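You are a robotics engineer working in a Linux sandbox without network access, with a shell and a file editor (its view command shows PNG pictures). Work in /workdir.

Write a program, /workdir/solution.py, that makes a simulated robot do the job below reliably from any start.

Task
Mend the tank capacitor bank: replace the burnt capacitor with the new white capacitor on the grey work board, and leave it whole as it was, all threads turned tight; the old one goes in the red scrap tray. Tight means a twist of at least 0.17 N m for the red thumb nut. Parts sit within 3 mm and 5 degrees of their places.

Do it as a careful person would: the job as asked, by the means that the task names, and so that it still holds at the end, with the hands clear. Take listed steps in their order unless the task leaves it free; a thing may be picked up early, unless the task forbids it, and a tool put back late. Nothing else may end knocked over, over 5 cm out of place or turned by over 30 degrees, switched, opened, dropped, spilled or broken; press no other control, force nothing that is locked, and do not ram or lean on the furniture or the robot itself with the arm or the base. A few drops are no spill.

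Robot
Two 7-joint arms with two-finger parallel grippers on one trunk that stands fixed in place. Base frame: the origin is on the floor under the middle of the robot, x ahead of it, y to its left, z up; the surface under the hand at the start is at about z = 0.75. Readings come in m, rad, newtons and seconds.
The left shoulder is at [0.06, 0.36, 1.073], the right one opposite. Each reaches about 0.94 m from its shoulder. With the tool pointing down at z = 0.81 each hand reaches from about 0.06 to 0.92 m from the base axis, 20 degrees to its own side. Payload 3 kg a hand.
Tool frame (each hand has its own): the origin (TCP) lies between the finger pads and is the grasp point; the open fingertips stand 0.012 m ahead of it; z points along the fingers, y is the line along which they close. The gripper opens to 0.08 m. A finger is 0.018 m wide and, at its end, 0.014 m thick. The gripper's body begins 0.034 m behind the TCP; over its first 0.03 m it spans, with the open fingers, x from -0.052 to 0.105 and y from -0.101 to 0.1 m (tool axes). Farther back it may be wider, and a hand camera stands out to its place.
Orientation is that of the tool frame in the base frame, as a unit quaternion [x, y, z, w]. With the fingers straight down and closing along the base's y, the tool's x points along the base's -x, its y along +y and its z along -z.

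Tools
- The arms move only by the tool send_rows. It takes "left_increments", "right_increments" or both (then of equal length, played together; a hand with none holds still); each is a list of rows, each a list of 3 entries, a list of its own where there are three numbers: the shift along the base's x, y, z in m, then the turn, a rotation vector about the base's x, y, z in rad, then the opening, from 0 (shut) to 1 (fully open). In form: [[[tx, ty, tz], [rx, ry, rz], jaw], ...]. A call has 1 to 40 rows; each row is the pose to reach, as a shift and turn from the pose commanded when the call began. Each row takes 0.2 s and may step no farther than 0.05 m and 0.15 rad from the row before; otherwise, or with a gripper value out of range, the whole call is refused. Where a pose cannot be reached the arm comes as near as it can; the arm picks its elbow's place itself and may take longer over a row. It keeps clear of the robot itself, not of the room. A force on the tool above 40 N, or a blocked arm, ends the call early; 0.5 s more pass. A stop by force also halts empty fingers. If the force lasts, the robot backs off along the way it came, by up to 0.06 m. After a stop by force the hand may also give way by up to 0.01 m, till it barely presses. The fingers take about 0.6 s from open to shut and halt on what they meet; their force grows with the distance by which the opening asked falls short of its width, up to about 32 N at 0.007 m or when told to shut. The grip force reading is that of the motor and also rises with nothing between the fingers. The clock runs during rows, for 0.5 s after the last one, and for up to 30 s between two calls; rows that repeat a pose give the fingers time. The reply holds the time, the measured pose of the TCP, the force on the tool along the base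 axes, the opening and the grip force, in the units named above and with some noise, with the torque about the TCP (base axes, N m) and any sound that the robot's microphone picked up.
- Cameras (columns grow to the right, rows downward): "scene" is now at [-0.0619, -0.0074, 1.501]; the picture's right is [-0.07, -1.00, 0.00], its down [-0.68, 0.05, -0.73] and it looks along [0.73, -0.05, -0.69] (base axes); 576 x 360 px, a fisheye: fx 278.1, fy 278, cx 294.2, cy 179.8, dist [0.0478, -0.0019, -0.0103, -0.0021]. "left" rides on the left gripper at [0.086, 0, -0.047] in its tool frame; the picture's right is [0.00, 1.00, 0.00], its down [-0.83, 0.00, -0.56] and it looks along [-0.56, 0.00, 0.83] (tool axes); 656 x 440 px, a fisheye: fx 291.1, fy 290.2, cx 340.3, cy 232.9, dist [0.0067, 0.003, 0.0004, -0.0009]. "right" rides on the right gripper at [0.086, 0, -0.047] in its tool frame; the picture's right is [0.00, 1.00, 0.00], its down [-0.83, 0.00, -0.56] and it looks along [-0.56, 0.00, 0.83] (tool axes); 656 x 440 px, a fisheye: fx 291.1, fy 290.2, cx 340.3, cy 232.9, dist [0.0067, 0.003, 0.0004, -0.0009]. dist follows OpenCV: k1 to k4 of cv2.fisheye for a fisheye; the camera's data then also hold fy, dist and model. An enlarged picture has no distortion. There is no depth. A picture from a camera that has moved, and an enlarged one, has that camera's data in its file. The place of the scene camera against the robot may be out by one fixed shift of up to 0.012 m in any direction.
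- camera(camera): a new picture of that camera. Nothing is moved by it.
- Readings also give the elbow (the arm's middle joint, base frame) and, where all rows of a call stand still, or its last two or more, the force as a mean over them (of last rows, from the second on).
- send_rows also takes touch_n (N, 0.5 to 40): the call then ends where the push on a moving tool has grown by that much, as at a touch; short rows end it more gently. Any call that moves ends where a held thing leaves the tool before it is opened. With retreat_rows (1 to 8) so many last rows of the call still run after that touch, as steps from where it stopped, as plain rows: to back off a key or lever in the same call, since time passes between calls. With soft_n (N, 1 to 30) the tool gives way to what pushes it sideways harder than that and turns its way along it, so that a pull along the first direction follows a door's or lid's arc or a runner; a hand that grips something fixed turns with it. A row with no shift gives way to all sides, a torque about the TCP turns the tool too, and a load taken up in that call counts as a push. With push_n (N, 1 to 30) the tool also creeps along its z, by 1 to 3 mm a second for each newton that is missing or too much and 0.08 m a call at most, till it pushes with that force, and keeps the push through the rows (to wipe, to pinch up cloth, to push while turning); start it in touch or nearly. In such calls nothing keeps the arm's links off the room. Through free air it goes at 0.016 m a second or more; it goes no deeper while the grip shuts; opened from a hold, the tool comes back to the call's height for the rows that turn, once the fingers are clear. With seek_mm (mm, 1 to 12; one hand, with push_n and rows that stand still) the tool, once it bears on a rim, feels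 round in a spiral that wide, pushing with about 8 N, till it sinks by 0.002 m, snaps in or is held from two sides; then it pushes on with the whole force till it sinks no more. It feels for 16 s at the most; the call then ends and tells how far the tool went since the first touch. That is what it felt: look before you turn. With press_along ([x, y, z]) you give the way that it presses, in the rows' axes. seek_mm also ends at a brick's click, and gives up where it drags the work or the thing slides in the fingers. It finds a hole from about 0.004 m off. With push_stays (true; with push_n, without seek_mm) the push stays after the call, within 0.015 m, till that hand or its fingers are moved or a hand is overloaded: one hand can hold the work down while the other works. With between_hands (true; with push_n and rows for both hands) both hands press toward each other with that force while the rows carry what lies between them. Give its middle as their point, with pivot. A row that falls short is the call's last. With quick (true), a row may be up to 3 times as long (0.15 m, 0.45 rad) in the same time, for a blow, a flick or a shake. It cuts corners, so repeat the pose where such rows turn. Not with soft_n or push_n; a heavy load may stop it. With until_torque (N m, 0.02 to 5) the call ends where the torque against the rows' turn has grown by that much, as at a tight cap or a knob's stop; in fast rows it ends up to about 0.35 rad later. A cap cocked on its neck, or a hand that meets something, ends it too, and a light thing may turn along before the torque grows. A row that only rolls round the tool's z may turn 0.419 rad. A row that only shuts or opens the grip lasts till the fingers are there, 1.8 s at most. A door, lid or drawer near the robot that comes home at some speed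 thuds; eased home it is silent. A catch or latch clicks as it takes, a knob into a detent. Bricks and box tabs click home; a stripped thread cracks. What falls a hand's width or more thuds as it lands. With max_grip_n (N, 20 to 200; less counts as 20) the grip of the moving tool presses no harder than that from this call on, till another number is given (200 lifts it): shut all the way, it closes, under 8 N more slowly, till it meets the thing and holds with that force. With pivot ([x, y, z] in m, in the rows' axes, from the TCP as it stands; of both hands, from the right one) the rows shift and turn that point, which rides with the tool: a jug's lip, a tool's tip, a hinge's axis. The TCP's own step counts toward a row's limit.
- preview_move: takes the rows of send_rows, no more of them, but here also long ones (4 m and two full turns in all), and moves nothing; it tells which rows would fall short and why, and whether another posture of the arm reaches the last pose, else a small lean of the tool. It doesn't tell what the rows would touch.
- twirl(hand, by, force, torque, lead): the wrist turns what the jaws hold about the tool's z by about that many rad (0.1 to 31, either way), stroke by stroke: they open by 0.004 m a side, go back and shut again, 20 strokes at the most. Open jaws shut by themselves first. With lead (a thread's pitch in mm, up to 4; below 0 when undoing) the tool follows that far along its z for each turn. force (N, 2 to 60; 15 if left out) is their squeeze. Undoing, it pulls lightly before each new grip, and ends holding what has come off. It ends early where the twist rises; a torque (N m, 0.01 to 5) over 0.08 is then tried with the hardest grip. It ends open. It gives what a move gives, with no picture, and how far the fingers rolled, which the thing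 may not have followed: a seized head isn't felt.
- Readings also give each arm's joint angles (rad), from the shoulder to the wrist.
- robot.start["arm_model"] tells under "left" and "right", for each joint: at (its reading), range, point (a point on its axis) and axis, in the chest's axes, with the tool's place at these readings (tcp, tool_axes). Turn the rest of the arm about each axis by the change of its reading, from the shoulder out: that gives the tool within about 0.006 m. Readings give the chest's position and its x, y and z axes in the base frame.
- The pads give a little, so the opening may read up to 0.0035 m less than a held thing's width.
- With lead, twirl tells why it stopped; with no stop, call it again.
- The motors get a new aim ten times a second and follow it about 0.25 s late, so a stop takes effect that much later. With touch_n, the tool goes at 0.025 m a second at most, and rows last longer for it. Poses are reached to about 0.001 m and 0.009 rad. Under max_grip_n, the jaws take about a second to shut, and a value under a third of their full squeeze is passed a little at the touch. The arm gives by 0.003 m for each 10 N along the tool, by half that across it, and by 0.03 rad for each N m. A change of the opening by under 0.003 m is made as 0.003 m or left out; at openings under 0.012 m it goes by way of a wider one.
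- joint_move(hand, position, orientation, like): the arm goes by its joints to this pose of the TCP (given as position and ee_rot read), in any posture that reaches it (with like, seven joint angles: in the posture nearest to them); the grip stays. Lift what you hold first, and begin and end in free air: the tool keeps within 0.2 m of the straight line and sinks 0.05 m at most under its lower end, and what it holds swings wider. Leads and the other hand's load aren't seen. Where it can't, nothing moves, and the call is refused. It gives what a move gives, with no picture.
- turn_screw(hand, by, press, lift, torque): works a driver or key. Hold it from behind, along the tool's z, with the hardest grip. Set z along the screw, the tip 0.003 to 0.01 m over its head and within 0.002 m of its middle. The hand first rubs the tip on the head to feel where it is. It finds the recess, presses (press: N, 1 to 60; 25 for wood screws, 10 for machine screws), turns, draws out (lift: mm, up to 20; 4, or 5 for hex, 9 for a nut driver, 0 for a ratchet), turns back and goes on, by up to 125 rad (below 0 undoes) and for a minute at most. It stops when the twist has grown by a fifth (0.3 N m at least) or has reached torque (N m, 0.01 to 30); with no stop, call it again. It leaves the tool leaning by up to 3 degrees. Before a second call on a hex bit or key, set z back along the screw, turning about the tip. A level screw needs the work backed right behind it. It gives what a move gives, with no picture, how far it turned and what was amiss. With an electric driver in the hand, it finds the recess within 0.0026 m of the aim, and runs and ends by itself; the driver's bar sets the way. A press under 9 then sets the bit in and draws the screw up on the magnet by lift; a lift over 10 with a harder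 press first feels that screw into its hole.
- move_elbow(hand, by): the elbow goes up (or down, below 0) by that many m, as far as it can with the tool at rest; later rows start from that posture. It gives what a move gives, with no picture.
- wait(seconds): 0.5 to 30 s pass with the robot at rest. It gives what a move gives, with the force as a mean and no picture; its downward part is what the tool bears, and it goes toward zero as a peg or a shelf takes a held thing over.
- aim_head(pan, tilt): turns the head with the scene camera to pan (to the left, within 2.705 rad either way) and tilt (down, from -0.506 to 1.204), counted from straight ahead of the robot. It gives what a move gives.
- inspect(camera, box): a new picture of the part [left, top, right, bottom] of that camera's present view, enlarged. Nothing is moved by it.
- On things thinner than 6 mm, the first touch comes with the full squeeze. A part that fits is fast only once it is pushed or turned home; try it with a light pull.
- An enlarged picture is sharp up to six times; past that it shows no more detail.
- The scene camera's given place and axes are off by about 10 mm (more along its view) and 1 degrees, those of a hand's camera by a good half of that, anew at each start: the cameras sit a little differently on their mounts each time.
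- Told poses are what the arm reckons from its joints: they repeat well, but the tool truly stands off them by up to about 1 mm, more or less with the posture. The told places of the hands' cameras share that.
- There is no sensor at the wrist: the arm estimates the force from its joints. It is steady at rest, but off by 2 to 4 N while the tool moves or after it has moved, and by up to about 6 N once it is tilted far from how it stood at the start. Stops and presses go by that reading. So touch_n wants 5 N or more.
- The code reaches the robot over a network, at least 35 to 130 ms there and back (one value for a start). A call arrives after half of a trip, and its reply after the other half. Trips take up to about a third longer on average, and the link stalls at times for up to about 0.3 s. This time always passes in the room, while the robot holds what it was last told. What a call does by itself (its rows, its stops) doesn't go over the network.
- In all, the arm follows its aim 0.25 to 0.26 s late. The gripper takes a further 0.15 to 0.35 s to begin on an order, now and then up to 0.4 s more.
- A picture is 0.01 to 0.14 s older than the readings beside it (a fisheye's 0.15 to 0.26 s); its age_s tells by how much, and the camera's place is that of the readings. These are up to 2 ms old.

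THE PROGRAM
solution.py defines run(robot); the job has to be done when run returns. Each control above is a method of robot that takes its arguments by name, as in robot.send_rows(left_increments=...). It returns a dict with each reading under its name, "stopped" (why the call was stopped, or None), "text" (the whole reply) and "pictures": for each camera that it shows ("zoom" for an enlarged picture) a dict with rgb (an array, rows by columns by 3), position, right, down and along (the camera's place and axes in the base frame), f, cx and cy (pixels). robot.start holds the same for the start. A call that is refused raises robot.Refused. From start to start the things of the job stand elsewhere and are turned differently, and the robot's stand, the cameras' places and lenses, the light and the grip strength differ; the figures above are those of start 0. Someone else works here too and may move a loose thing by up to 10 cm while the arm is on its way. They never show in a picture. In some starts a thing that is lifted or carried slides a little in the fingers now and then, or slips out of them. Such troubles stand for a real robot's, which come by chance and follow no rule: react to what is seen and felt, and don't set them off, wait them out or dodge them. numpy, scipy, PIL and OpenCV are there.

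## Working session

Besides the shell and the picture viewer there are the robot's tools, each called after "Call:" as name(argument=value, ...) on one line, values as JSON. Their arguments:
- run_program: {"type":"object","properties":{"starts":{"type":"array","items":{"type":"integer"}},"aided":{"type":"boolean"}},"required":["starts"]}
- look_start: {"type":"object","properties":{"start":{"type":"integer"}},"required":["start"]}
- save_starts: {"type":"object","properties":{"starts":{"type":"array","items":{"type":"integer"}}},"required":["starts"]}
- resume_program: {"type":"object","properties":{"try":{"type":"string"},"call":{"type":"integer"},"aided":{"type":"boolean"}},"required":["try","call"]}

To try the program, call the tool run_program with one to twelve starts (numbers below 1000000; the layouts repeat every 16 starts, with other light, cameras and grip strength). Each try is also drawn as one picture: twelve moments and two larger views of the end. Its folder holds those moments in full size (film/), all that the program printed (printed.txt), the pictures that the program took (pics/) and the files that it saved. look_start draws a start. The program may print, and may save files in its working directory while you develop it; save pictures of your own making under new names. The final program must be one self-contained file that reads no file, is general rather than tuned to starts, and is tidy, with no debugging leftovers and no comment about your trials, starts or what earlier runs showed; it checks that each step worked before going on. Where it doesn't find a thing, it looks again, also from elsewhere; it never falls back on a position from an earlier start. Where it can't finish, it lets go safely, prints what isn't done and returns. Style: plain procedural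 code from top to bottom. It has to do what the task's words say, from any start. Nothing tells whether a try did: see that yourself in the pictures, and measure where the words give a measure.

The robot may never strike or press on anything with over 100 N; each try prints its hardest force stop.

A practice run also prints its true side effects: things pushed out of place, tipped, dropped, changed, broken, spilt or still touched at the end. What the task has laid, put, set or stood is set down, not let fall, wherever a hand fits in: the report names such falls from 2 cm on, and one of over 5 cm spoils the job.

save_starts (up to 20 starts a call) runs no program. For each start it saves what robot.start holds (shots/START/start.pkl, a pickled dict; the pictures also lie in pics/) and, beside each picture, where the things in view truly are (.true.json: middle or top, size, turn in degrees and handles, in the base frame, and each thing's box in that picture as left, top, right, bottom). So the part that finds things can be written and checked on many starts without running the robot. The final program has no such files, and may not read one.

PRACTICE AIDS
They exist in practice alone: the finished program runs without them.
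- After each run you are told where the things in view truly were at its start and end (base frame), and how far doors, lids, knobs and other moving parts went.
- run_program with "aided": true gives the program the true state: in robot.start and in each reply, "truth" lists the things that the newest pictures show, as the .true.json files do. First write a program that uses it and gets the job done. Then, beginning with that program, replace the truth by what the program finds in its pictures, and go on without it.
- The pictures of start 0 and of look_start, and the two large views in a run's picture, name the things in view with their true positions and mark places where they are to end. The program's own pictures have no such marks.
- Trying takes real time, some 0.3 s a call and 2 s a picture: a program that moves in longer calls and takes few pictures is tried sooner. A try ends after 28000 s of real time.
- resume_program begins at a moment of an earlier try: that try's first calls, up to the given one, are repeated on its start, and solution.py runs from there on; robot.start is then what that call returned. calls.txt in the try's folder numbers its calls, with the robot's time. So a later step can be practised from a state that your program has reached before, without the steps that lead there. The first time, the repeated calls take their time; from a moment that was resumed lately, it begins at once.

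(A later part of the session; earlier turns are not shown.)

Call:
run_program(starts=[80,81,82,83,84,85,86,87,88,89,90,91])

```text
start 80: the program ran to its end; ended at 844 s after 368 calls; force stops 0; side effects: none; picture: runs/033_start80/film.png
truly, at the start (base frame, m): white capacitor middle [0.802, 0.095, 0.796], turned -135.0 degrees; white capacitor middle [0.776, 0.069, 0.796], turned -135.0 degrees; white capacitor middle [0.697, 0.091, 0.782], turned -169.0 degrees; white capacitor middle [0.725, 0.018, 0.796], turned -135.0 degrees; copper bus bar middle [0.764, 0.057, 0.824], turned -135.0 degrees; blue spacer sleeve middle [0.823, 0.116, 0.828], turned -135.0 degrees; blue spacer sleeve middle [0.704, -0.003, 0.828], turned -135.0 degrees; yellow guard middle [0.764, 0.057, 0.846], turned -135.0 degrees; red thumb nut middle [0.823, 0.116, 0.847], turned -135.0 degrees; red thumb nut middle [0.704, -0.003, 0.847], turned -135.0 degrees; burnt capacitor middle [0.751, 0.044, 0.796], turned -135.0 degrees; red scrap tray top [0.641, -0.112, 0.76], turned -99.0 degrees; red scrap tray middle [0.641, -0.112, 0.77], turned -99.0 degrees; tank bank leaflet middle [0.827, -0.184, 0.883], turned -135.0 degrees; capacitor bank base middle [0.764, 0.057, 0.806], turned -135.0 degrees; grey work board middle [0.764, 0.057, 0.758], turned -135.0 degrees
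truly, at the end (base frame, m): white capacitor middle [0.797, 0.099, 0.796], turned -134.0 degrees; white capacitor middle [0.772, 0.072, 0.796], turned -134.0 degrees; white capacitor middle [0.747, 0.046, 0.796], turned 132.0 degrees; white capacitor middle [0.722, 0.02, 0.796], turned -134.0 degrees; copper bus bar middle [0.759, 0.059, 0.824], turned -133.0 degrees; blue spacer sleeve middle [0.817, 0.12, 0.828], turned -165.0 degrees; blue spacer sleeve middle [0.701, -0.001, 0.828], turned -179.0 degrees; yellow guard middle [0.759, 0.059, 0.846], turned -134.0 degrees; red thumb nut middle [0.817, 0.12, 0.847], turned 102.0 degrees; red thumb nut middle [0.702, -0.001, 0.847], turned 96.0 degrees; burnt capacitor middle [0.641, -0.111, 0.786], turned -77.0 degrees; red scrap tray top [0.641, -0.112, 0.76], turned -99.0 degrees; capacitor bank base middle [0.76, 0.06, 0.806], turned -134.0 degrees; grey work board middle [0.764, 0.056, 0.758], turned -135.0 degrees; red scrap tray middle [0.641, -0.112, 0.77], turned -99.0 degrees; tank bank leaflet middle [0.827, -0.184, 0.883], turned -135.0 degrees
truly, parts that move: bench supply current limit knob turns from 0 (shut) to 270 (open) degrees: 135 at the start, 135 to 135 on the way, 135 at the end
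Looking for the bus bar again: it slipped out of the fingers.
The bank is mended.

start 81: the program ran to its end; ended at 804 s after 365 calls; force stops 0; side effects: none; picture: runs/033_start81/film.png
truly, at the start (base frame, m): white capacitor middle [0.802, 0.095, 0.796], turned -135.0 degrees; white capacitor middle [0.776, 0.069, 0.796], turned -135.0 degrees; white capacitor middle [0.83, 0.013, 0.782], turned -85.0 degrees; white capacitor middle [0.725, 0.019, 0.796], turned -135.0 degrees; copper bus bar middle [0.764, 0.057, 0.824], turned -135.0 degrees; blue spacer sleeve middle [0.823, 0.116, 0.828], turned -135.0 degrees; blue spacer sleeve middle [0.704, -0.003, 0.828], turned -135.0 degrees; yellow guard middle [0.764, 0.057, 0.846], turned -135.0 degrees; red thumb nut middle [0.823, 0.116, 0.847], turned -135.0 degrees; red thumb nut middle [0.704, -0.003, 0.847], turned -135.0 degrees; burnt capacitor middle [0.751, 0.044, 0.796], turned -135.0 degrees; red scrap tray top [0.559, -0.099, 0.76], turned -135.0 degrees; tank bank leaflet middle [0.83, -0.187, 0.883], turned -136.0 degrees; red scrap tray middle [0.559, -0.099, 0.77], turned -135.0 degrees; capacitor bank base middle [0.764, 0.057, 0.806], turned -135.0 degrees; grey work board middle [0.764, 0.057, 0.758], turned -135.0 degrees
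truly, at the end (base frame, m): white capacitor middle [0.801, 0.096, 0.796], turned -135.0 degrees; white capacitor middle [0.776, 0.07, 0.796], turned -135.0 degrees; white capacitor middle [0.75, 0.044, 0.796], turned -144.0 degrees; white capacitor middle [0.725, 0.019, 0.796], turned -134.0 degrees; copper bus bar middle [0.763, 0.058, 0.824], turned -134.0 degrees; blue spacer sleeve middle [0.822, 0.117, 0.828], turned -168.0 degrees; blue spacer sleeve middle [0.705, -0.002, 0.828], turned 179.0 degrees; yellow guard middle [0.763, 0.057, 0.846], turned -135.0 degrees; red thumb nut middle [0.822, 0.117, 0.847], turned 99.0 degrees; red thumb nut middle [0.704, -0.003, 0.847], turned 95.0 degrees; burnt capacitor middle [0.559, -0.101, 0.786], turned -75.0 degrees; red scrap tray top [0.559, -0.099, 0.76], turned -135.0 degrees; capacitor bank base middle [0.763, 0.057, 0.806], turned -135.0 degrees; grey work board middle [0.764, 0.056, 0.758], turned -135.0 degrees; tank bank leaflet middle [0.83, -0.187, 0.883], turned -136.0 degrees; red scrap tray middle [0.559, -0.099, 0.77], turned -135.0 degrees
truly, parts that move: bench supply voltage knob turns from 0 (shut) to 270 (open) degrees: 0 at the start, 0 to 0 on the way, 0 at the end
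Looking for the guard again: it slipped out of the fingers.
The bank is mended.

start 82: the program ran to its end; ended at 746 s after 324 calls; force stops 0; side effects: none; picture: runs/033_start82/film.png
truly, at the start (base frame, m): white capacitor middle [0.802, 0.095, 0.796], turned -135.0 degrees; white capacitor middle [0.776, 0.069, 0.796], turned -135.0 degrees; white capacitor middle [0.667, -0.073, 0.782], turned 123.0 degrees; white capacitor middle [0.725, 0.019, 0.796], turned -135.0 degrees; copper bus bar middle [0.764, 0.057, 0.824], turned -135.0 degrees; blue spacer sleeve middle [0.823, 0.116, 0.828], turned -135.0 degrees; blue spacer sleeve middle [0.704, -0.003, 0.828], turned -135.0 degrees; yellow guard middle [0.764, 0.057, 0.846], turned -135.0 degrees; red thumb nut middle [0.823, 0.116, 0.847], turned -135.0 degrees; red thumb nut middle [0.704, -0.003, 0.847], turned -135.0 degrees; burnt capacitor middle [0.751, 0.044, 0.796], turned -135.0 degrees; red scrap tray top [0.559, -0.099, 0.76], turned -135.0 degrees; red scrap tray middle [0.559, -0.099, 0.77], turned -135.0 degrees; tank bank leaflet middle [0.827, -0.183, 0.883], turned -135.0 degrees
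truly, at the end (base frame, m): white capacitor middle [0.803, 0.095, 0.796], turned -135.0 degrees; white capacitor middle [0.777, 0.069, 0.796], turned -135.0 degrees; white capacitor middle [0.752, 0.044, 0.796], turned 78.0 degrees; white capacitor middle [0.727, 0.018, 0.796], turned -135.0 degrees; copper bus bar middle [0.765, 0.056, 0.824], turned -135.0 degrees; blue spacer sleeve middle [0.824, 0.116, 0.828], turned 179.0 degrees; blue spacer sleeve middle [0.705, -0.003, 0.828], turned 179.0 degrees; yellow guard middle [0.765, 0.057, 0.846], turned -135.0 degrees; red thumb nut middle [0.824, 0.117, 0.847], turned 55.0 degrees; red thumb nut middle [0.705, -0.003, 0.847], turned 43.0 degrees; burnt capacitor middle [0.56, -0.101, 0.786], turned -75.0 degrees; red scrap tray top [0.559, -0.099, 0.76], turned -135.0 degrees; capacitor bank base middle [0.765, 0.057, 0.806], turned -135.0 degrees; grey work board middle [0.764, 0.056, 0.758], turned -135.0 degrees; tank bank leaflet middle [0.827, -0.183, 0.883], turned -135.0 degrees; red scrap tray middle [0.559, -0.099, 0.77], turned -135.0 degrees
truly, parts that move: bench supply current limit knob turns from 0 (shut) to 270 (open) degrees: 135 at the start, 135 to 135 on the way, 135 at the end; bench supply voltage knob turns from 0 (shut) to 270 (open) degrees: 0 at the start, 0 to 0 on the way, 0 at the end
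The bank is mended.

start 83: the program ran to its end; ended at 787 s after 380 calls; force stops 0; side effects: none; picture: runs/033_start83/film.png
truly, at the start (base frame, m): white capacitor middle [0.802, 0.095, 0.796], turned -135.0 degrees; white capacitor middle [0.776, 0.069, 0.796], turned -135.0 degrees; white capacitor middle [0.645, -0.123, 0.782], turned 136.0 degrees; white capacitor middle [0.725, 0.019, 0.796], turned -135.0 degrees; copper bus bar middle [0.764, 0.057, 0.824], turned -135.0 degrees; blue spacer sleeve middle [0.823, 0.116, 0.828], turned -135.0 degrees; blue spacer sleeve middle [0.704, -0.003, 0.828], turned -135.0 degrees; yellow guard middle [0.764, 0.057, 0.846], turned -135.0 degrees; red thumb nut middle [0.823, 0.116, 0.847], turned -135.0 degrees; red thumb nut middle [0.704, -0.003, 0.847], turned -135.0 degrees; burnt capacitor middle [0.751, 0.044, 0.796], turned -135.0 degrees; red scrap tray top [0.559, -0.099, 0.76], turned -135.0 degrees; tank bank leaflet middle [0.827, -0.183, 0.883], turned -135.0 degrees; capacitor bank base middle [0.764, 0.057, 0.806], turned -135.0 degrees; red scrap tray middle [0.559, -0.099, 0.77], turned -135.0 degrees; grey work board middle [0.764, 0.057, 0.758], turned -135.0 degrees
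truly, at the end (base frame, m): white capacitor middle [0.803, 0.095, 0.796], turned -135.0 degrees; white capacitor middle [0.778, 0.069, 0.796], turned -134.0 degrees; white capacitor middle [0.753, 0.044, 0.796], turned 77.0 degrees; white capacitor middle [0.728, 0.018, 0.796], turned -134.0 degrees; copper bus bar middle [0.765, 0.056, 0.824], turned -134.0 degrees; blue spacer sleeve middle [0.824, 0.117, 0.828], turned -180.0 degrees; blue spacer sleeve middle [0.706, -0.002, 0.828], turned -155.0 degrees; yellow guard middle [0.764, 0.056, 0.846], turned -135.0 degrees; red thumb nut middle [0.823, 0.117, 0.847], turned 56.0 degrees; red thumb nut middle [0.706, -0.003, 0.847], turned 56.0 degrees; burnt capacitor middle [0.561, -0.101, 0.786], turned -75.0 degrees; red scrap tray top [0.559, -0.099, 0.76], turned -135.0 degrees; capacitor bank base middle [0.765, 0.057, 0.806], turned -134.0 degrees; grey work board middle [0.764, 0.056, 0.758], turned -135.0 degrees; tank bank leaflet middle [0.827, -0.183, 0.883], turned -135.0 degrees; red scrap tray middle [0.559, -0.099, 0.77], turned -135.0 degrees
truly, parts that move: bench supply voltage knob turns from 0 (shut) to 270 (open) degrees: 0 at the start, 0 to 0 on the way, 0 at the end
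The bank is mended.

start 84: the program ran to its end; ended at 817 s after 372 calls; force stops 0; side effects: none; picture: runs/033_start84/film.png
truly, at the start (base frame, m): white capacitor middle [0.802, 0.095, 0.796], turned -135.0 degrees; white capacitor middle [0.776, 0.069, 0.796], turned -135.0 degrees; white capacitor middle [0.75, 0.164, 0.782], turned -9.0 degrees; white capacitor middle [0.725, 0.019, 0.796], turned -135.0 degrees; copper bus bar middle [0.764, 0.057, 0.824], turned -135.0 degrees; blue spacer sleeve middle [0.704, -0.003, 0.828], turned -135.0 degrees; yellow guard middle [0.764, 0.057, 0.846], turned -135.0 degrees; red thumb nut middle [0.823, 0.116, 0.847], turned -135.0 degrees; red thumb nut middle [0.704, -0.003, 0.847], turned -135.0 degrees; burnt capacitor middle [0.751, 0.044, 0.796], turned -135.0 degrees; red scrap tray top [0.61, -0.146, 0.76], turned 115.0 degrees; tank bank leaflet middle [0.827, -0.183, 0.883], turned -135.0 degrees; red scrap tray middle [0.61, -0.146, 0.77], turned 115.0 degrees; capacitor bank base middle [0.764, 0.057, 0.806], turned -135.0 degrees; gate transformer board middle [0.838, -0.444, 0.764], turned 40.0 degrees; grey work board middle [0.764, 0.057, 0.758], turned -135.0 degrees
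truly, at the end (base frame, m): white capacitor middle [0.8, 0.096, 0.796], turned -134.0 degrees; white capacitor middle [0.775, 0.07, 0.796], turned -134.0 degrees; white capacitor middle [0.75, 0.044, 0.796], turned -68.0 degrees; white capacitor middle [0.725, 0.018, 0.796], turned -134.0 degrees; copper bus bar middle [0.763, 0.057, 0.824], turned -134.0 degrees; blue spacer sleeve middle [0.821, 0.118, 0.828], turned -121.0 degrees; blue spacer sleeve middle [0.705, -0.003, 0.828], turned -155.0 degrees; yellow guard middle [0.763, 0.057, 0.846], turned -134.0 degrees; red thumb nut middle [0.821, 0.118, 0.847], turned 22.0 degrees; red thumb nut middle [0.705, -0.003, 0.847], turned 84.0 degrees; burnt capacitor middle [0.61, -0.148, 0.786], turned -75.0 degrees; red scrap tray top [0.611, -0.147, 0.76], turned 115.0 degrees; capacitor bank base middle [0.763, 0.058, 0.806], turned -134.0 degrees; grey work board middle [0.764, 0.056, 0.758], turned -135.0 degrees; tank bank leaflet middle [0.827, -0.183, 0.883], turned -135.0 degrees; red scrap tray middle [0.611, -0.147, 0.77], turned 115.0 degrees
truly, parts that move: bench supply voltage knob turns from 0 (shut) to 270 (open) degrees: 0 at the start, 0 to 0 on the way, 0 at the end
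Looking for the nut 1 again: it slipped out of the fingers.
The bank is mended.

start 85: the program ran to its end; ended at 735 s after 326 calls; force stops 0; side effects: none; picture: runs/033_start85/film.png
truly, at the start (base frame, m): white capacitor middle [0.802, 0.095, 0.796], turned -135.0 degrees; white capacitor middle [0.776, 0.069, 0.796], turned -135.0 degrees; white capacitor middle [0.642, -0.158, 0.782], turned -144.0 degrees; white capacitor middle [0.725, 0.019, 0.796], turned -135.0 degrees; copper bus bar middle [0.764, 0.057, 0.824], turned -135.0 degrees; blue spacer sleeve middle [0.704, -0.003, 0.828], turned -135.0 degrees; yellow guard middle [0.764, 0.057, 0.846], turned -135.0 degrees; red thumb nut middle [0.823, 0.116, 0.847], turned -135.0 degrees; red thumb nut middle [0.704, -0.003, 0.847], turned -135.0 degrees; burnt capacitor middle [0.751, 0.044, 0.796], turned -135.0 degrees; red scrap tray top [0.595, -0.047, 0.76], turned -110.0 degrees; tank bank leaflet middle [0.82, -0.196, 0.883], turned -136.0 degrees; red scrap tray middle [0.595, -0.047, 0.77], turned -110.0 degrees; capacitor bank base middle [0.764, 0.057, 0.806], turned -135.0 degrees; grey work board middle [0.764, 0.057, 0.758], turned -135.0 degrees
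truly, at the end (base frame, m): white capacitor middle [0.799, 0.097, 0.796], turned -134.0 degrees; white capacitor middle [0.774, 0.071, 0.796], turned -134.0 degrees; white capacitor middle [0.75, 0.045, 0.796], turned 157.0 degrees; white capacitor middle [0.725, 0.02, 0.796], turned -134.0 degrees; copper bus bar middle [0.762, 0.058, 0.824], turned -134.0 degrees; blue spacer sleeve middle [0.82, 0.118, 0.828], turned -167.0 degrees; blue spacer sleeve middle [0.704, -0.002, 0.828], turned -179.0 degrees; yellow guard middle [0.762, 0.058, 0.846], turned -134.0 degrees; red thumb nut middle [0.82, 0.119, 0.847], turned 101.0 degrees; red thumb nut middle [0.704, -0.002, 0.847], turned 49.0 degrees; burnt capacitor middle [0.596, -0.048, 0.786], turned -76.0 degrees; red scrap tray top [0.595, -0.048, 0.76], turned -110.0 degrees; capacitor bank base middle [0.762, 0.059, 0.806], turned -134.0 degrees; grey work board middle [0.764, 0.056, 0.758], turned -135.0 degrees; red scrap tray middle [0.595, -0.048, 0.77], turned -110.0 degrees; tank bank leaflet middle [0.82, -0.196, 0.883], turned -136.0 degrees
The bank is mended.

start 86: the program ran to its end; ended at 725 s after 334 calls; force stops 0; side effects: none; picture: runs/033_start86/film.png
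truly, at the start (base frame, m): white capacitor middle [0.802, 0.095, 0.796], turned -135.0 degrees; white capacitor middle [0.776, 0.069, 0.796], turned -135.0 degrees; white capacitor middle [0.6, -0.025, 0.782], turned -9.0 degrees; white capacitor middle [0.725, 0.019, 0.796], turned -135.0 degrees; copper bus bar middle [0.764, 0.057, 0.824], turned -135.0 degrees; blue spacer sleeve middle [0.704, -0.003, 0.828], turned -135.0 degrees; yellow guard middle [0.764, 0.057, 0.846], turned -135.0 degrees; red thumb nut middle [0.823, 0.116, 0.847], turned -135.0 degrees; red thumb nut middle [0.704, -0.003, 0.847], turned -135.0 degrees; burnt capacitor middle [0.751, 0.044, 0.796], turned -135.0 degrees; red scrap tray top [0.559, -0.099, 0.76], turned -135.0 degrees; red scrap tray middle [0.559, -0.099, 0.77], turned -135.0 degrees; tank bank leaflet middle [0.841, -0.166, 0.883], turned -135.0 degrees; capacitor bank base middle [0.764, 0.057, 0.806], turned -135.0 degrees; gate transformer board middle [0.838, -0.444, 0.764], turned 40.0 degrees; grey work board middle [0.764, 0.057, 0.758], turned -135.0 degrees
truly, at the end (base frame, m): white capacitor middle [0.802, 0.096, 0.796], turned -135.0 degrees; white capacitor middle [0.776, 0.07, 0.796], turned -135.0 degrees; white capacitor middle [0.75, 0.045, 0.796], turned -69.0 degrees; white capacitor middle [0.726, 0.02, 0.796], turned -135.0 degrees; copper bus bar middle [0.764, 0.058, 0.824], turned -135.0 degrees; blue spacer sleeve middle [0.823, 0.116, 0.828], turned 179.0 degrees; blue spacer sleeve middle [0.704, -0.002, 0.828], turned -169.0 degrees; yellow guard middle [0.764, 0.057, 0.846], turned -136.0 degrees; red thumb nut middle [0.823, 0.117, 0.847], turned 56.0 degrees; red thumb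 nut middle [0.704, -0.002, 0.847], turned 92.0 degrees; burnt capacitor middle [0.56, -0.099, 0.786], turned -78.0 degrees; red scrap tray top [0.559, -0.099, 0.76], turned -135.0 degrees; capacitor bank base middle [0.763, 0.058, 0.806], turned -135.0 degrees; grey work board middle [0.764, 0.057, 0.758], turned -135.0 degrees; tank bank leaflet middle [0.841, -0.166, 0.883], turned -135.0 degrees; red scrap tray middle [0.559, -0.099, 0.77], turned -135.0 degrees
truly, parts that move: bench supply current limit knob turns from 0 (shut) to 270 (open) degrees: 135 at the start, 135 to 135 on the way, 135 at the end
The bank is mended.

start 87: the program ran to its end; ended at 739 s after 326 calls; force stops 0; side effects: none; picture: runs/033_start87/film.png
truly, at the start (base frame, m): white capacitor middle [0.802, 0.095, 0.796], turned -135.0 degrees; white capacitor middle [0.776, 0.069, 0.796], turned -135.0 degrees; white capacitor middle [0.641, -0.027, 0.782], turned 0.0 degrees; white capacitor middle [0.725, 0.019, 0.796], turned -135.0 degrees; copper bus bar middle [0.764, 0.057, 0.824], turned -135.0 degrees; blue spacer sleeve middle [0.823, 0.116, 0.828], turned -135.0 degrees; blue spacer sleeve middle [0.704, -0.003, 0.828], turned -135.0 degrees; yellow guard middle [0.764, 0.057, 0.846], turned -135.0 degrees; red thumb nut middle [0.823, 0.116, 0.847], turned -135.0 degrees; red thumb nut middle [0.704, -0.003, 0.847], turned -135.0 degrees; burnt capacitor middle [0.751, 0.044, 0.796], turned -135.0 degrees; red scrap tray top [0.559, -0.099, 0.76], turned -135.0 degrees; red scrap tray middle [0.559, -0.099, 0.77], turned -135.0 degrees; tank bank leaflet middle [0.816, -0.204, 0.883], turned -135.0 degrees; capacitor bank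 base middle [0.764, 0.057, 0.806], turned -135.0 degrees; grey work board middle [0.764, 0.057, 0.758], turned -135.0 degrees
truly, at the end (base frame, m): white capacitor middle [0.804, 0.098, 0.796], turned -136.0 degrees; white capacitor middle [0.778, 0.073, 0.796], turned -136.0 degrees; white capacitor middle [0.752, 0.048, 0.796], turned -75.0 degrees; white capacitor middle [0.726, 0.023, 0.796], turned -136.0 degrees; copper bus bar middle [0.765, 0.061, 0.824], turned -135.0 degrees; blue spacer sleeve middle [0.825, 0.119, 0.828], turned -178.0 degrees; blue spacer sleeve middle [0.704, 0.002, 0.828], turned -173.0 degrees; yellow guard middle [0.765, 0.061, 0.846], turned -136.0 degrees; red thumb nut middle [0.825, 0.119, 0.847], turned 102.0 degrees; red thumb nut middle [0.704, 0.002, 0.847], turned 48.0 degrees; burnt capacitor middle [0.561, -0.1, 0.786], turned -76.0 degrees; red scrap tray top [0.559, -0.099, 0.76], turned -135.0 degrees; capacitor bank base middle [0.765, 0.061, 0.806], turned -136.0 degrees; grey work board middle [0.764, 0.057, 0.758], turned -135.0 degrees; tank bank leaflet middle [0.816, -0.204, 0.883], turned -135.0 degrees; red scrap tray middle [0.559, -0.099, 0.77], turned -135.0 degrees
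truly, parts that move: bench supply current limit knob turns from 0 (shut) to 270 (open) degrees: 135 at the start, 135 to 135 on the way, 135 at the end
The bank is mended.

start 88: the program ran to its end; ended at 865 s after 377 calls; force stops 0; side effects: none; picture: runs/033_start88/film.png
truly, at the start (base frame, m): white capacitor middle [0.802, 0.095, 0.796], turned -135.0 degrees; white capacitor middle [0.776, 0.069, 0.796], turned -135.0 degrees; white capacitor middle [0.654, -0.026, 0.782], turned 121.0 degrees; white capacitor middle [0.725, 0.019, 0.796], turned -135.0 degrees; copper bus bar middle [0.764, 0.057, 0.824], turned -135.0 degrees; blue spacer sleeve middle [0.704, -0.003, 0.828], turned -135.0 degrees; yellow guard middle [0.764, 0.057, 0.846], turned -135.0 degrees; red thumb nut middle [0.823, 0.116, 0.847], turned -135.0 degrees; red thumb nut middle [0.704, -0.003, 0.847], turned -135.0 degrees; burnt capacitor middle [0.751, 0.044, 0.796], turned -135.0 degrees; red scrap tray top [0.559, -0.099, 0.76], turned -135.0 degrees; tank bank leaflet middle [0.827, -0.183, 0.883], turned -135.0 degrees; red scrap tray middle [0.559, -0.099, 0.77], turned -135.0 degrees; gate transformer board middle [0.838, -0.444, 0.764], turned 40.0 degrees; power bridge board middle [0.954, -0.405, 0.778], turned 45.0 degrees; capacitor bank base middle [0.764, 0.057, 0.806], turned -135.0 degrees
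truly, at the end (base frame, m): white capacitor middle [0.804, 0.096, 0.796], turned -136.0 degrees; white capacitor middle [0.778, 0.071, 0.796], turned -136.0 degrees; white capacitor middle [0.752, 0.046, 0.796], turned 30.0 degrees; white capacitor middle [0.726, 0.021, 0.796], turned -136.0 degrees; copper bus bar middle [0.766, 0.058, 0.824], turned -136.0 degrees; blue spacer sleeve middle [0.826, 0.116, 0.828], turned 176.0 degrees; blue spacer sleeve middle [0.704, 0.0, 0.828], turned 178.0 degrees; yellow guard middle [0.765, 0.058, 0.846], turned -136.0 degrees; red thumb nut middle [0.825, 0.116, 0.847], turned 100.0 degrees; red thumb nut middle [0.704, 0.0, 0.847], turned 47.0 degrees; burnt capacitor middle [0.561, -0.099, 0.786], turned -76.0 degrees; red scrap tray top [0.559, -0.099, 0.76], turned -135.0 degrees; capacitor bank base middle [0.765, 0.058, 0.806], turned -136.0 degrees; grey work board middle [0.764, 0.056, 0.758], turned -135.0 degrees; tank bank leaflet middle [0.827, -0.183, 0.883], turned -135.0 degrees; red scrap tray middle [0.559, -0.099, 0.77], turned -135.0 degrees
truly, parts that move: bench supply voltage knob turns from 0 (shut) to 270 (open) degrees: 0 at the start, 0 to 0 on the way, 0 at the end
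Looking for the sleeve 1 again: the fingers met something on their way to it.
The bank is mended.

start 89: the program ran to its end; ended at 729 s after 315 calls; force stops 0; side effects: none; picture: runs/033_start89/film.png
truly, at the start (base frame, m): white capacitor middle [0.802, 0.095, 0.796], turned -135.0 degrees; white capacitor middle [0.776, 0.069, 0.796], turned -135.0 degrees; white capacitor middle [0.643, -0.027, 0.782], turned 134.0 degrees; white capacitor middle [0.725, 0.019, 0.796], turned -135.0 degrees; copper bus bar middle [0.764, 0.057, 0.824], turned -135.0 degrees; blue spacer sleeve middle [0.823, 0.116, 0.828], turned -135.0 degrees; blue spacer sleeve middle [0.704, -0.003, 0.828], turned -135.0 degrees; yellow guard middle [0.764, 0.057, 0.846], turned -135.0 degrees; red thumb nut middle [0.823, 0.116, 0.847], turned -135.0 degrees; red thumb nut middle [0.704, -0.003, 0.847], turned -135.0 degrees; burnt capacitor middle [0.751, 0.044, 0.796], turned -135.0 degrees; red scrap tray top [0.559, -0.099, 0.76], turned -135.0 degrees; red scrap tray middle [0.559, -0.099, 0.77], turned -135.0 degrees; tank bank leaflet middle [0.827, -0.183, 0.883], turned -135.0 degrees; capacitor bank base middle [0.764, 0.057, 0.806], turned -135.0 degrees; grey work board middle [0.764, 0.057, 0.758], turned -135.0 degrees
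truly, at the end (base frame, m): white capacitor middle [0.801, 0.096, 0.796], turned -135.0 degrees; white capacitor middle [0.775, 0.07, 0.796], turned -135.0 degrees; white capacitor middle [0.751, 0.044, 0.796], turned 59.0 degrees; white capacitor middle [0.725, 0.019, 0.796], turned -135.0 degrees; copper bus bar middle [0.764, 0.058, 0.824], turned -135.0 degrees; blue spacer sleeve middle [0.704, -0.003, 0.828], turned 179.0 degrees; yellow guard middle [0.763, 0.057, 0.846], turned -135.0 degrees; red thumb nut middle [0.822, 0.117, 0.847], turned 101.0 degrees; red thumb nut middle [0.704, -0.002, 0.847], turned 47.0 degrees; burnt capacitor middle [0.559, -0.1, 0.786], turned -75.0 degrees; red scrap tray top [0.559, -0.099, 0.76], turned -135.0 degrees; capacitor bank base middle [0.763, 0.057, 0.806], turned -135.0 degrees; grey work board middle [0.764, 0.057, 0.758], turned -135.0 degrees; tank bank leaflet middle [0.827, -0.183, 0.883], turned -135.0 degrees; red scrap tray middle [0.559, -0.099, 0.77], turned -135.0 degrees; supply lead plug middle [0.98, 0.032, 0.753], turned -135.0 degrees
truly, parts that move: bench supply current limit knob turns from 0 (shut) to 270 (open) degrees: 135 at the start, 135 to 135 on the way, 135 at the end; bench supply voltage knob turns from 0 (shut) to 270 (open) degrees: 0 at the start, 0 to 0 on the way, 0 at the end
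The bank is mended.

start 90: the program ran to its end; ended at 720 s after 316 calls; force stops 0; side effects: none; picture: runs/033_start90/film.png
truly, at the start (base frame, m): white capacitor middle [0.802, 0.095, 0.796], turned -135.0 degrees; white capacitor middle [0.776, 0.069, 0.796], turned -135.0 degrees; white capacitor middle [0.752, 0.147, 0.782], turned 106.0 degrees; white capacitor middle [0.725, 0.019, 0.796], turned -135.0 degrees; copper bus bar middle [0.764, 0.057, 0.824], turned -135.0 degrees; blue spacer sleeve middle [0.823, 0.116, 0.828], turned -135.0 degrees; blue spacer sleeve middle [0.704, -0.003, 0.828], turned -135.0 degrees; yellow guard middle [0.764, 0.057, 0.846], turned -135.0 degrees; red thumb nut middle [0.823, 0.116, 0.847], turned -135.0 degrees; red thumb nut middle [0.704, -0.003, 0.847], turned -135.0 degrees; burnt capacitor middle [0.751, 0.044, 0.796], turned -135.0 degrees; red scrap tray top [0.559, -0.099, 0.76], turned -135.0 degrees; red scrap tray middle [0.559, -0.099, 0.77], turned -135.0 degrees; tank bank leaflet middle [0.821, -0.193, 0.883], turned -136.0 degrees; capacitor bank base middle [0.764, 0.057, 0.806], turned -135.0 degrees; grey work board middle [0.764, 0.057, 0.758], turned -135.0 degrees
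truly, at the end (base frame, m): white capacitor middle [0.802, 0.096, 0.796], turned -135.0 degrees; white capacitor middle [0.776, 0.071, 0.796], turned -135.0 degrees; white capacitor middle [0.752, 0.045, 0.796], turned 46.0 degrees; white capacitor middle [0.726, 0.019, 0.796], turned -135.0 degrees; copper bus bar middle [0.764, 0.057, 0.824], turned -134.0 degrees; blue spacer sleeve middle [0.823, 0.117, 0.828], turned -168.0 degrees; blue spacer sleeve middle [0.704, -0.002, 0.828], turned -180.0 degrees; yellow guard middle [0.764, 0.057, 0.846], turned -135.0 degrees; red thumb nut middle [0.823, 0.118, 0.847], turned 55.0 degrees; red thumb nut middle [0.705, -0.002, 0.847], turned 54.0 degrees; burnt capacitor middle [0.56, -0.1, 0.786], turned -75.0 degrees; red scrap tray top [0.559, -0.099, 0.76], turned -135.0 degrees; capacitor bank base middle [0.764, 0.058, 0.806], turned -135.0 degrees; grey work board middle [0.764, 0.056, 0.758], turned -135.0 degrees; tank bank leaflet middle [0.821, -0.193, 0.883], turned -136.0 degrees; red scrap tray middle [0.559, -0.099, 0.77], turned -135.0 degrees
truly, parts that move: bench supply voltage knob turns from 0 (shut) to 270 (open) degrees: 0 at the start, 0 to 0 on the way, 0 at the end
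The bank is mended.

start 91: the program ran to its end; ended at 789 s after 354 calls; force stops 0; side effects: none; picture: runs/033_start91/film.png
truly, at the start (base frame, m): white capacitor middle [0.802, 0.095, 0.796], turned -135.0 degrees; white capacitor middle [0.776, 0.069, 0.796], turned -135.0 degrees; white capacitor middle [0.709, 0.117, 0.782], turned -99.0 degrees; white capacitor middle [0.725, 0.019, 0.796], turned -135.0 degrees; copper bus bar middle [0.764, 0.057, 0.824], turned -135.0 degrees; blue spacer sleeve middle [0.823, 0.116, 0.828], turned -135.0 degrees; blue spacer sleeve middle [0.704, -0.003, 0.828], turned -135.0 degrees; yellow guard middle [0.764, 0.057, 0.846], turned -135.0 degrees; red thumb nut middle [0.823, 0.116, 0.847], turned -135.0 degrees; red thumb nut middle [0.704, -0.003, 0.847], turned -135.0 degrees; burnt capacitor middle [0.751, 0.044, 0.796], turned -135.0 degrees; red scrap tray top [0.559, -0.099, 0.76], turned -135.0 degrees; tank bank leaflet middle [0.817, -0.196, 0.883], turned -137.0 degrees; red scrap tray middle [0.559, -0.099, 0.77], turned -135.0 degrees; gate transformer board middle [0.838, -0.444, 0.764], turned 40.0 degrees; capacitor bank base middle [0.764, 0.057, 0.806], turned -135.0 degrees
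truly, at the end (base frame, m): white capacitor middle [0.803, 0.098, 0.796], turned -135.0 degrees; white capacitor middle [0.777, 0.072, 0.796], turned -134.0 degrees; white capacitor middle [0.752, 0.046, 0.796], turned -158.0 degrees; white capacitor middle [0.727, 0.02, 0.796], turned -134.0 degrees; copper bus bar middle [0.765, 0.059, 0.824], turned -134.0 degrees; blue spacer sleeve middle [0.824, 0.118, 0.828], turned -179.0 degrees; blue spacer sleeve middle [0.706, -0.001, 0.828], turned -163.0 degrees; yellow guard middle [0.765, 0.059, 0.846], turned -135.0 degrees; red thumb nut middle [0.823, 0.119, 0.847], turned 40.0 degrees; red thumb nut middle [0.706, -0.001, 0.847], turned 100.0 degrees; burnt capacitor middle [0.56, -0.099, 0.786], turned -75.0 degrees; red scrap tray top [0.559, -0.099, 0.76], turned -135.0 degrees; capacitor bank base middle [0.765, 0.059, 0.806], turned -134.0 degrees; grey work board middle [0.764, 0.057, 0.758], turned -135.0 degrees; tank bank leaflet middle [0.817, -0.196, 0.883], turned -137.0 degrees; red scrap tray middle [0.559, -0.099, 0.77], turned -135.0 degrees
Looking for the nut 2 again: it slipped out of the fingers.
The bank is mended.
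```

View /workdir/runs/033_start89/film.png

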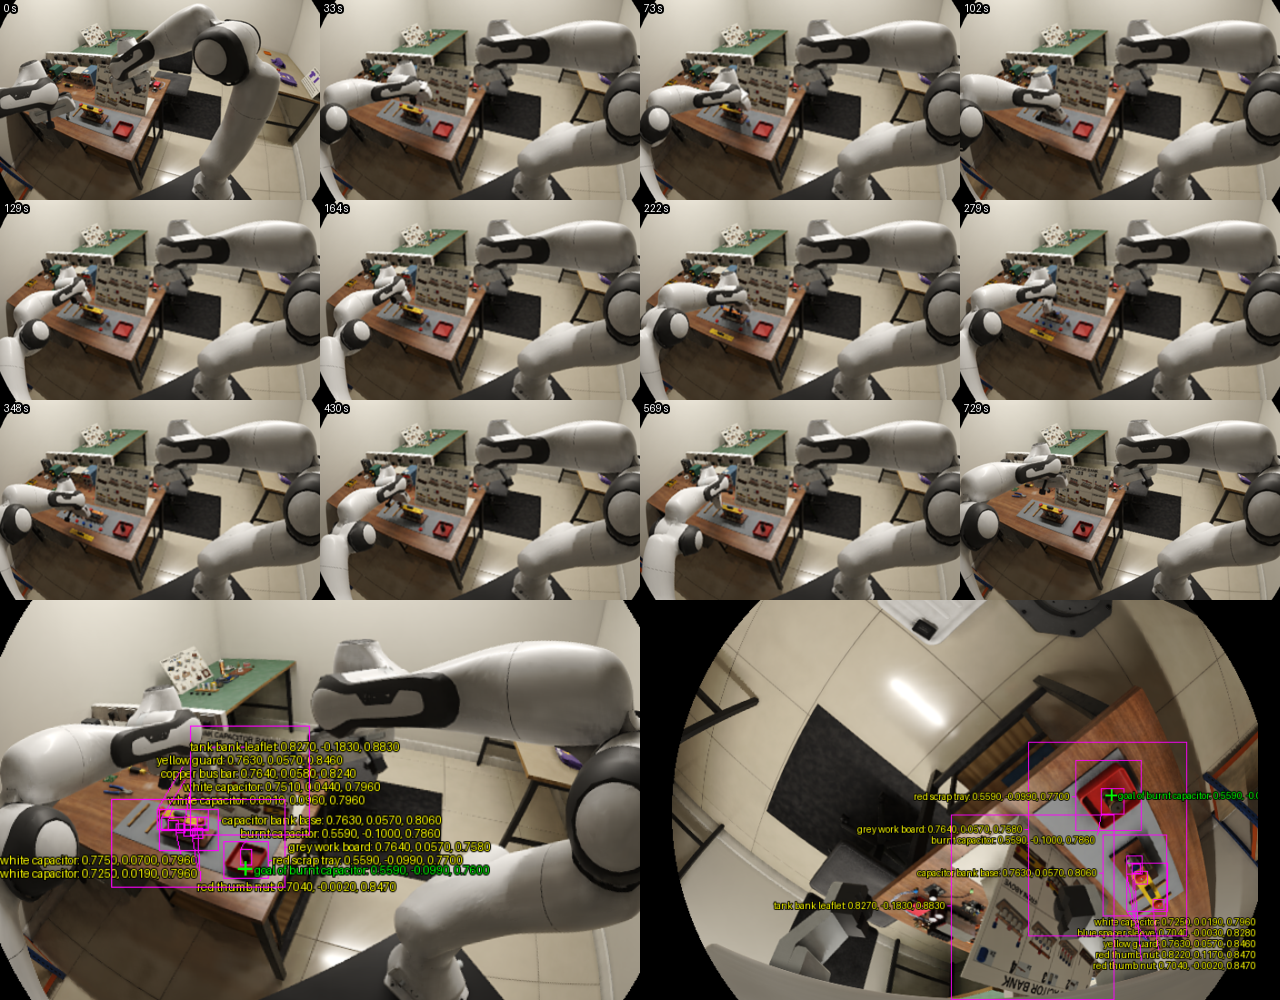

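```bash
cd /workdir && for s in 80 81 82 83 84 85 86 87 88 89 90 91; do cmp runs/033_start$s/solution.py solution.py && echo -n "same "; done; echo; ls runs/033_start89 runs/033_start89/film; ls runs/033_start89/pics | tail -6
```

```text
same same same same same same same same same same same same 
runs/033_start89:
calls.txt
film
film.png
pics
printed.txt
solution.py

runs/033_start89/film:
00_0s.png
01_33s.png
02_73s.png
03_102s.png
04_129s.png
05_164s.png
06_222s.png
07_279s.png
08_348s.png
09_430s.png
10_569s.png
11_729s.png
325_left.json
325_left.png
338_left.json
338_left.png
351_left.json
351_left.png
```

```bash
cd /workdir && cat > /tmp/sheet.py <<'E'
import cv2,glob,numpy as np
tiles=[]
for s in range(80,92):
    f=sorted(glob.glob(f'/workdir/runs/033_start{s}/pics/*_left.png'))[-2]
    im=cv2.imread(f)[90:440,60:600]; im=cv2.resize(im,(480,311)); cv2.putText(im,str(s),(8,24),0,0.8,(0,255,0),2); tiles.append(im)
cv2.imwrite('/workdir/m.png',np.vstack([np.hstack(tiles[i:i+3]) for i in range(0,12,3)]))
E
python3 /tmp/sheet.py; python3 - <<'E'
import numpy as np
# base (x,y,yaw), then parts: new capacitor, bar, guard, far sleeve, near sleeve, far nut, near nut
D={80:[(760,60,46),(747,46),(759,59),(759,59),(817,120),(701,-1),(817,120),(702,-1)],
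81:[(763,57,45),(750,44),(763,58),(763,57),(822,117),(705,-2),(822,117),(704,-3)],
82:[(765,57,45),(752,44),(765,56),(765,57),(824,116),(705,-3),(824,117),(705,-3)],
83:[(765,57,46),(753,44),(765,56),(764,56),(824,117),(706,-2),(823,117),(706,-3)],
84:[(763,58,46),(750,44),(763,57),(763,57),(821,118),(705,-3),(821,118),(705,-3)],
85:[(762,59,46),(750,45),(762,58),(762,58),(820,118),(704,-2),(820,119),(704,-2)],
86:[(763,58,45),(750,45),(764,58),(764,57),(823,116),(704,-2),(823,117),(704,-2)],
87:[(765,61,44),(752,48),(765,61),(765,61),(825,119),(704,2),(825,119),(704,2)],
88:[(765,58,44),(752,46),(766,58),(765,58),(826,116),(704,0),(825,116),(704,0)],
89:[(763,57,45),(751,44),(764,58),(763,57),None,(704,-3),(822,117),(704,-2)],
90:[(764,58,45),(752,45),(764,57),(764,57),(823,117),(704,-2),(823,118),(705,-2)],
91:[(765,59,46),(752,46),(765,59),(765,59),(824,118),(706,-1),(823,119),(706,-1)]}
X=[-18,0,0,84,-84,84,-84]
for s,(b,*P) in D.items():
    u=np.array([np.cos(np.radians(b[2])),np.sin(np.radians(b[2]))])
    print(s,'bank moved %.1f'%np.hypot(b[0]-763.6,b[1]-56.7),'max part offset %.1f'%max(np.linalg.norm(np.array(p)-b[:2]-x*u) for p,x in zip(P,X) if p))
E
```

```text
80 bank moved 4.9 max part offset 1.4
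81 bank moved 0.7 max part offset 1.5
82 bank moved 1.4 max part offset 1.0
83 bank moved 1.4 max part offset 1.6
84 bank moved 1.4 max part offset 1.2
85 bank moved 2.8 max part offset 1.5
86 bank moved 1.4 max part offset 1.5
87 bank moved 4.5 max part offset 0.9
88 bank moved 1.9 max part offset 1.0
89 bank moved 0.7 max part offset 1.4
90 bank moved 1.4 max part offset 1.0
91 bank moved 2.7 max part offset 1.6
```

View /workdir/m.png

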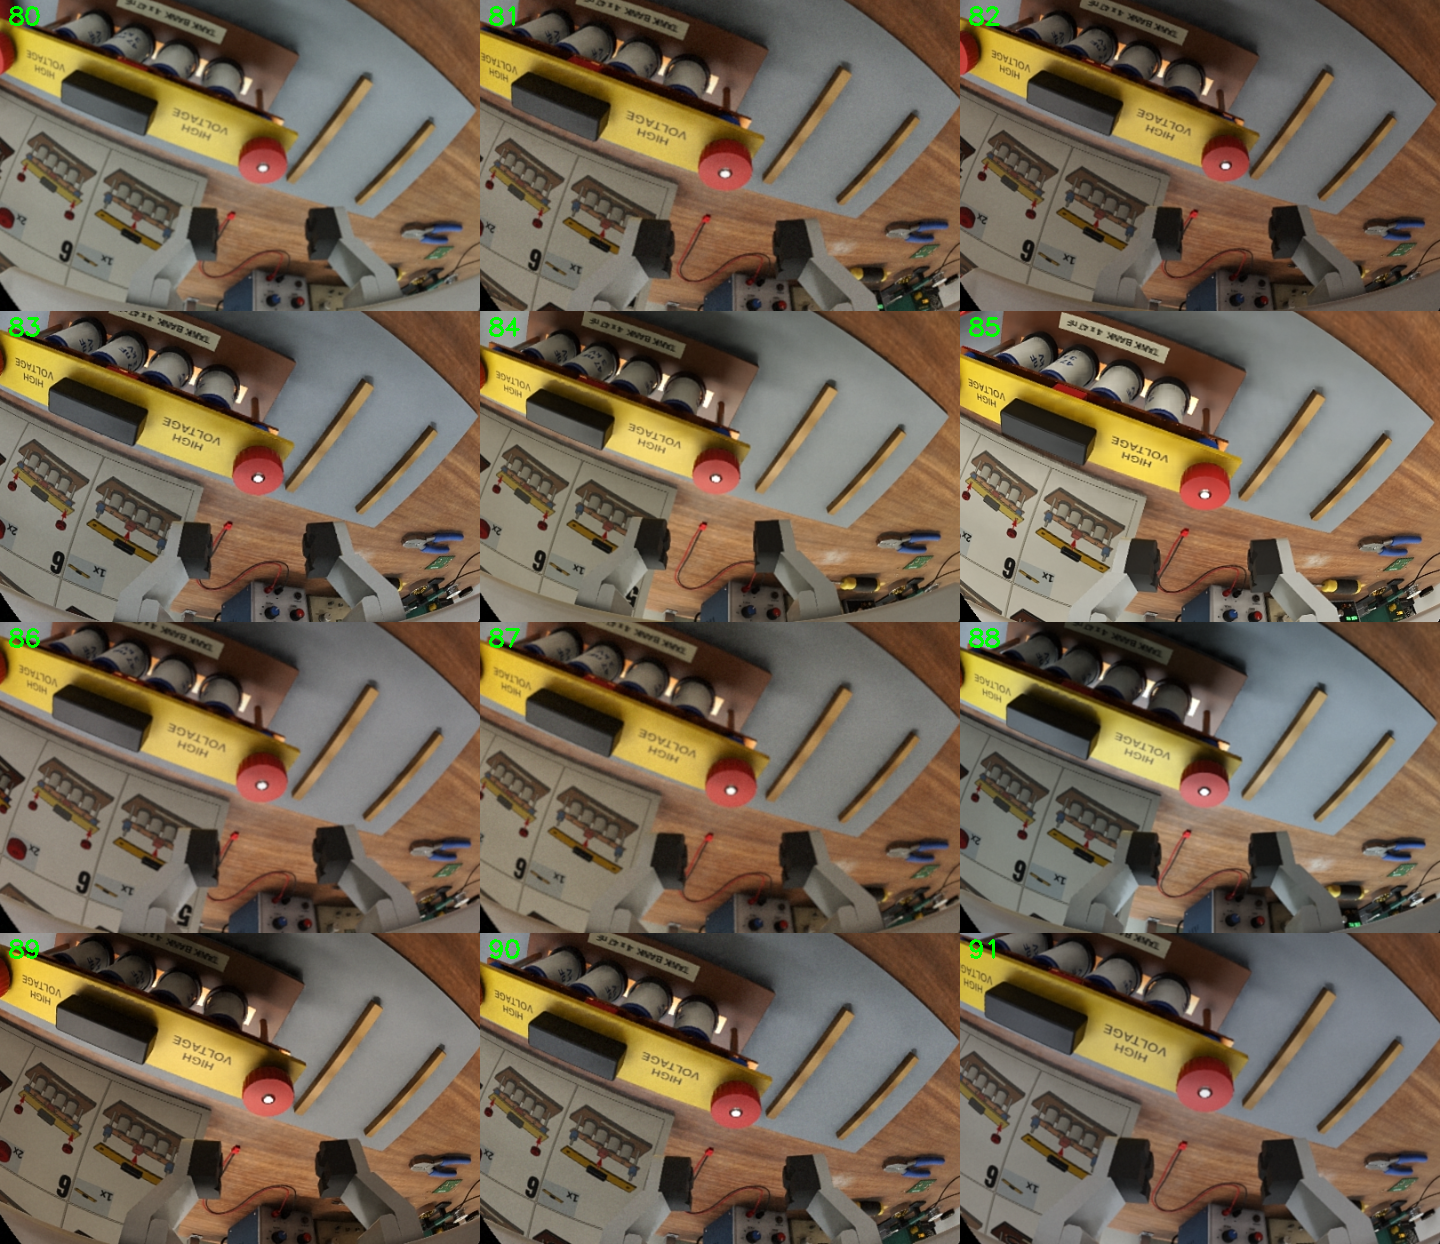

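```bash
cd /workdir && cat > /tmp/sheet2.py <<'E'
import cv2,glob,numpy as np
F=sorted(glob.glob('/workdir/runs/033_start89/pics/*_left.png'))
print(len(F),[f.split('/')[-1][:3] for f in F][-32:])
tiles=[]
for f in F[-28:-16]:
    im=cv2.resize(cv2.imread(f),(400,268)); cv2.putText(im,f.split('/')[-1][:3],(8,24),0,0.8,(0,255,0),2); tiles.append(im)
cv2.imwrite('/workdir/m1.png',np.vstack([np.hstack(tiles[i:i+3]) for i in range(0,12,3)]))
E
python3 /tmp/sheet2.py
```

```text
57 ['160', '162', '168', '170', '177', '184', '186', '193', '198', '201', '207', '214', '216', '222', '228', '230', '236', '245', '247', '253', '261', '263', '269', '275', '278', '294', '302', '304', '323', '325', '338', '351']
```

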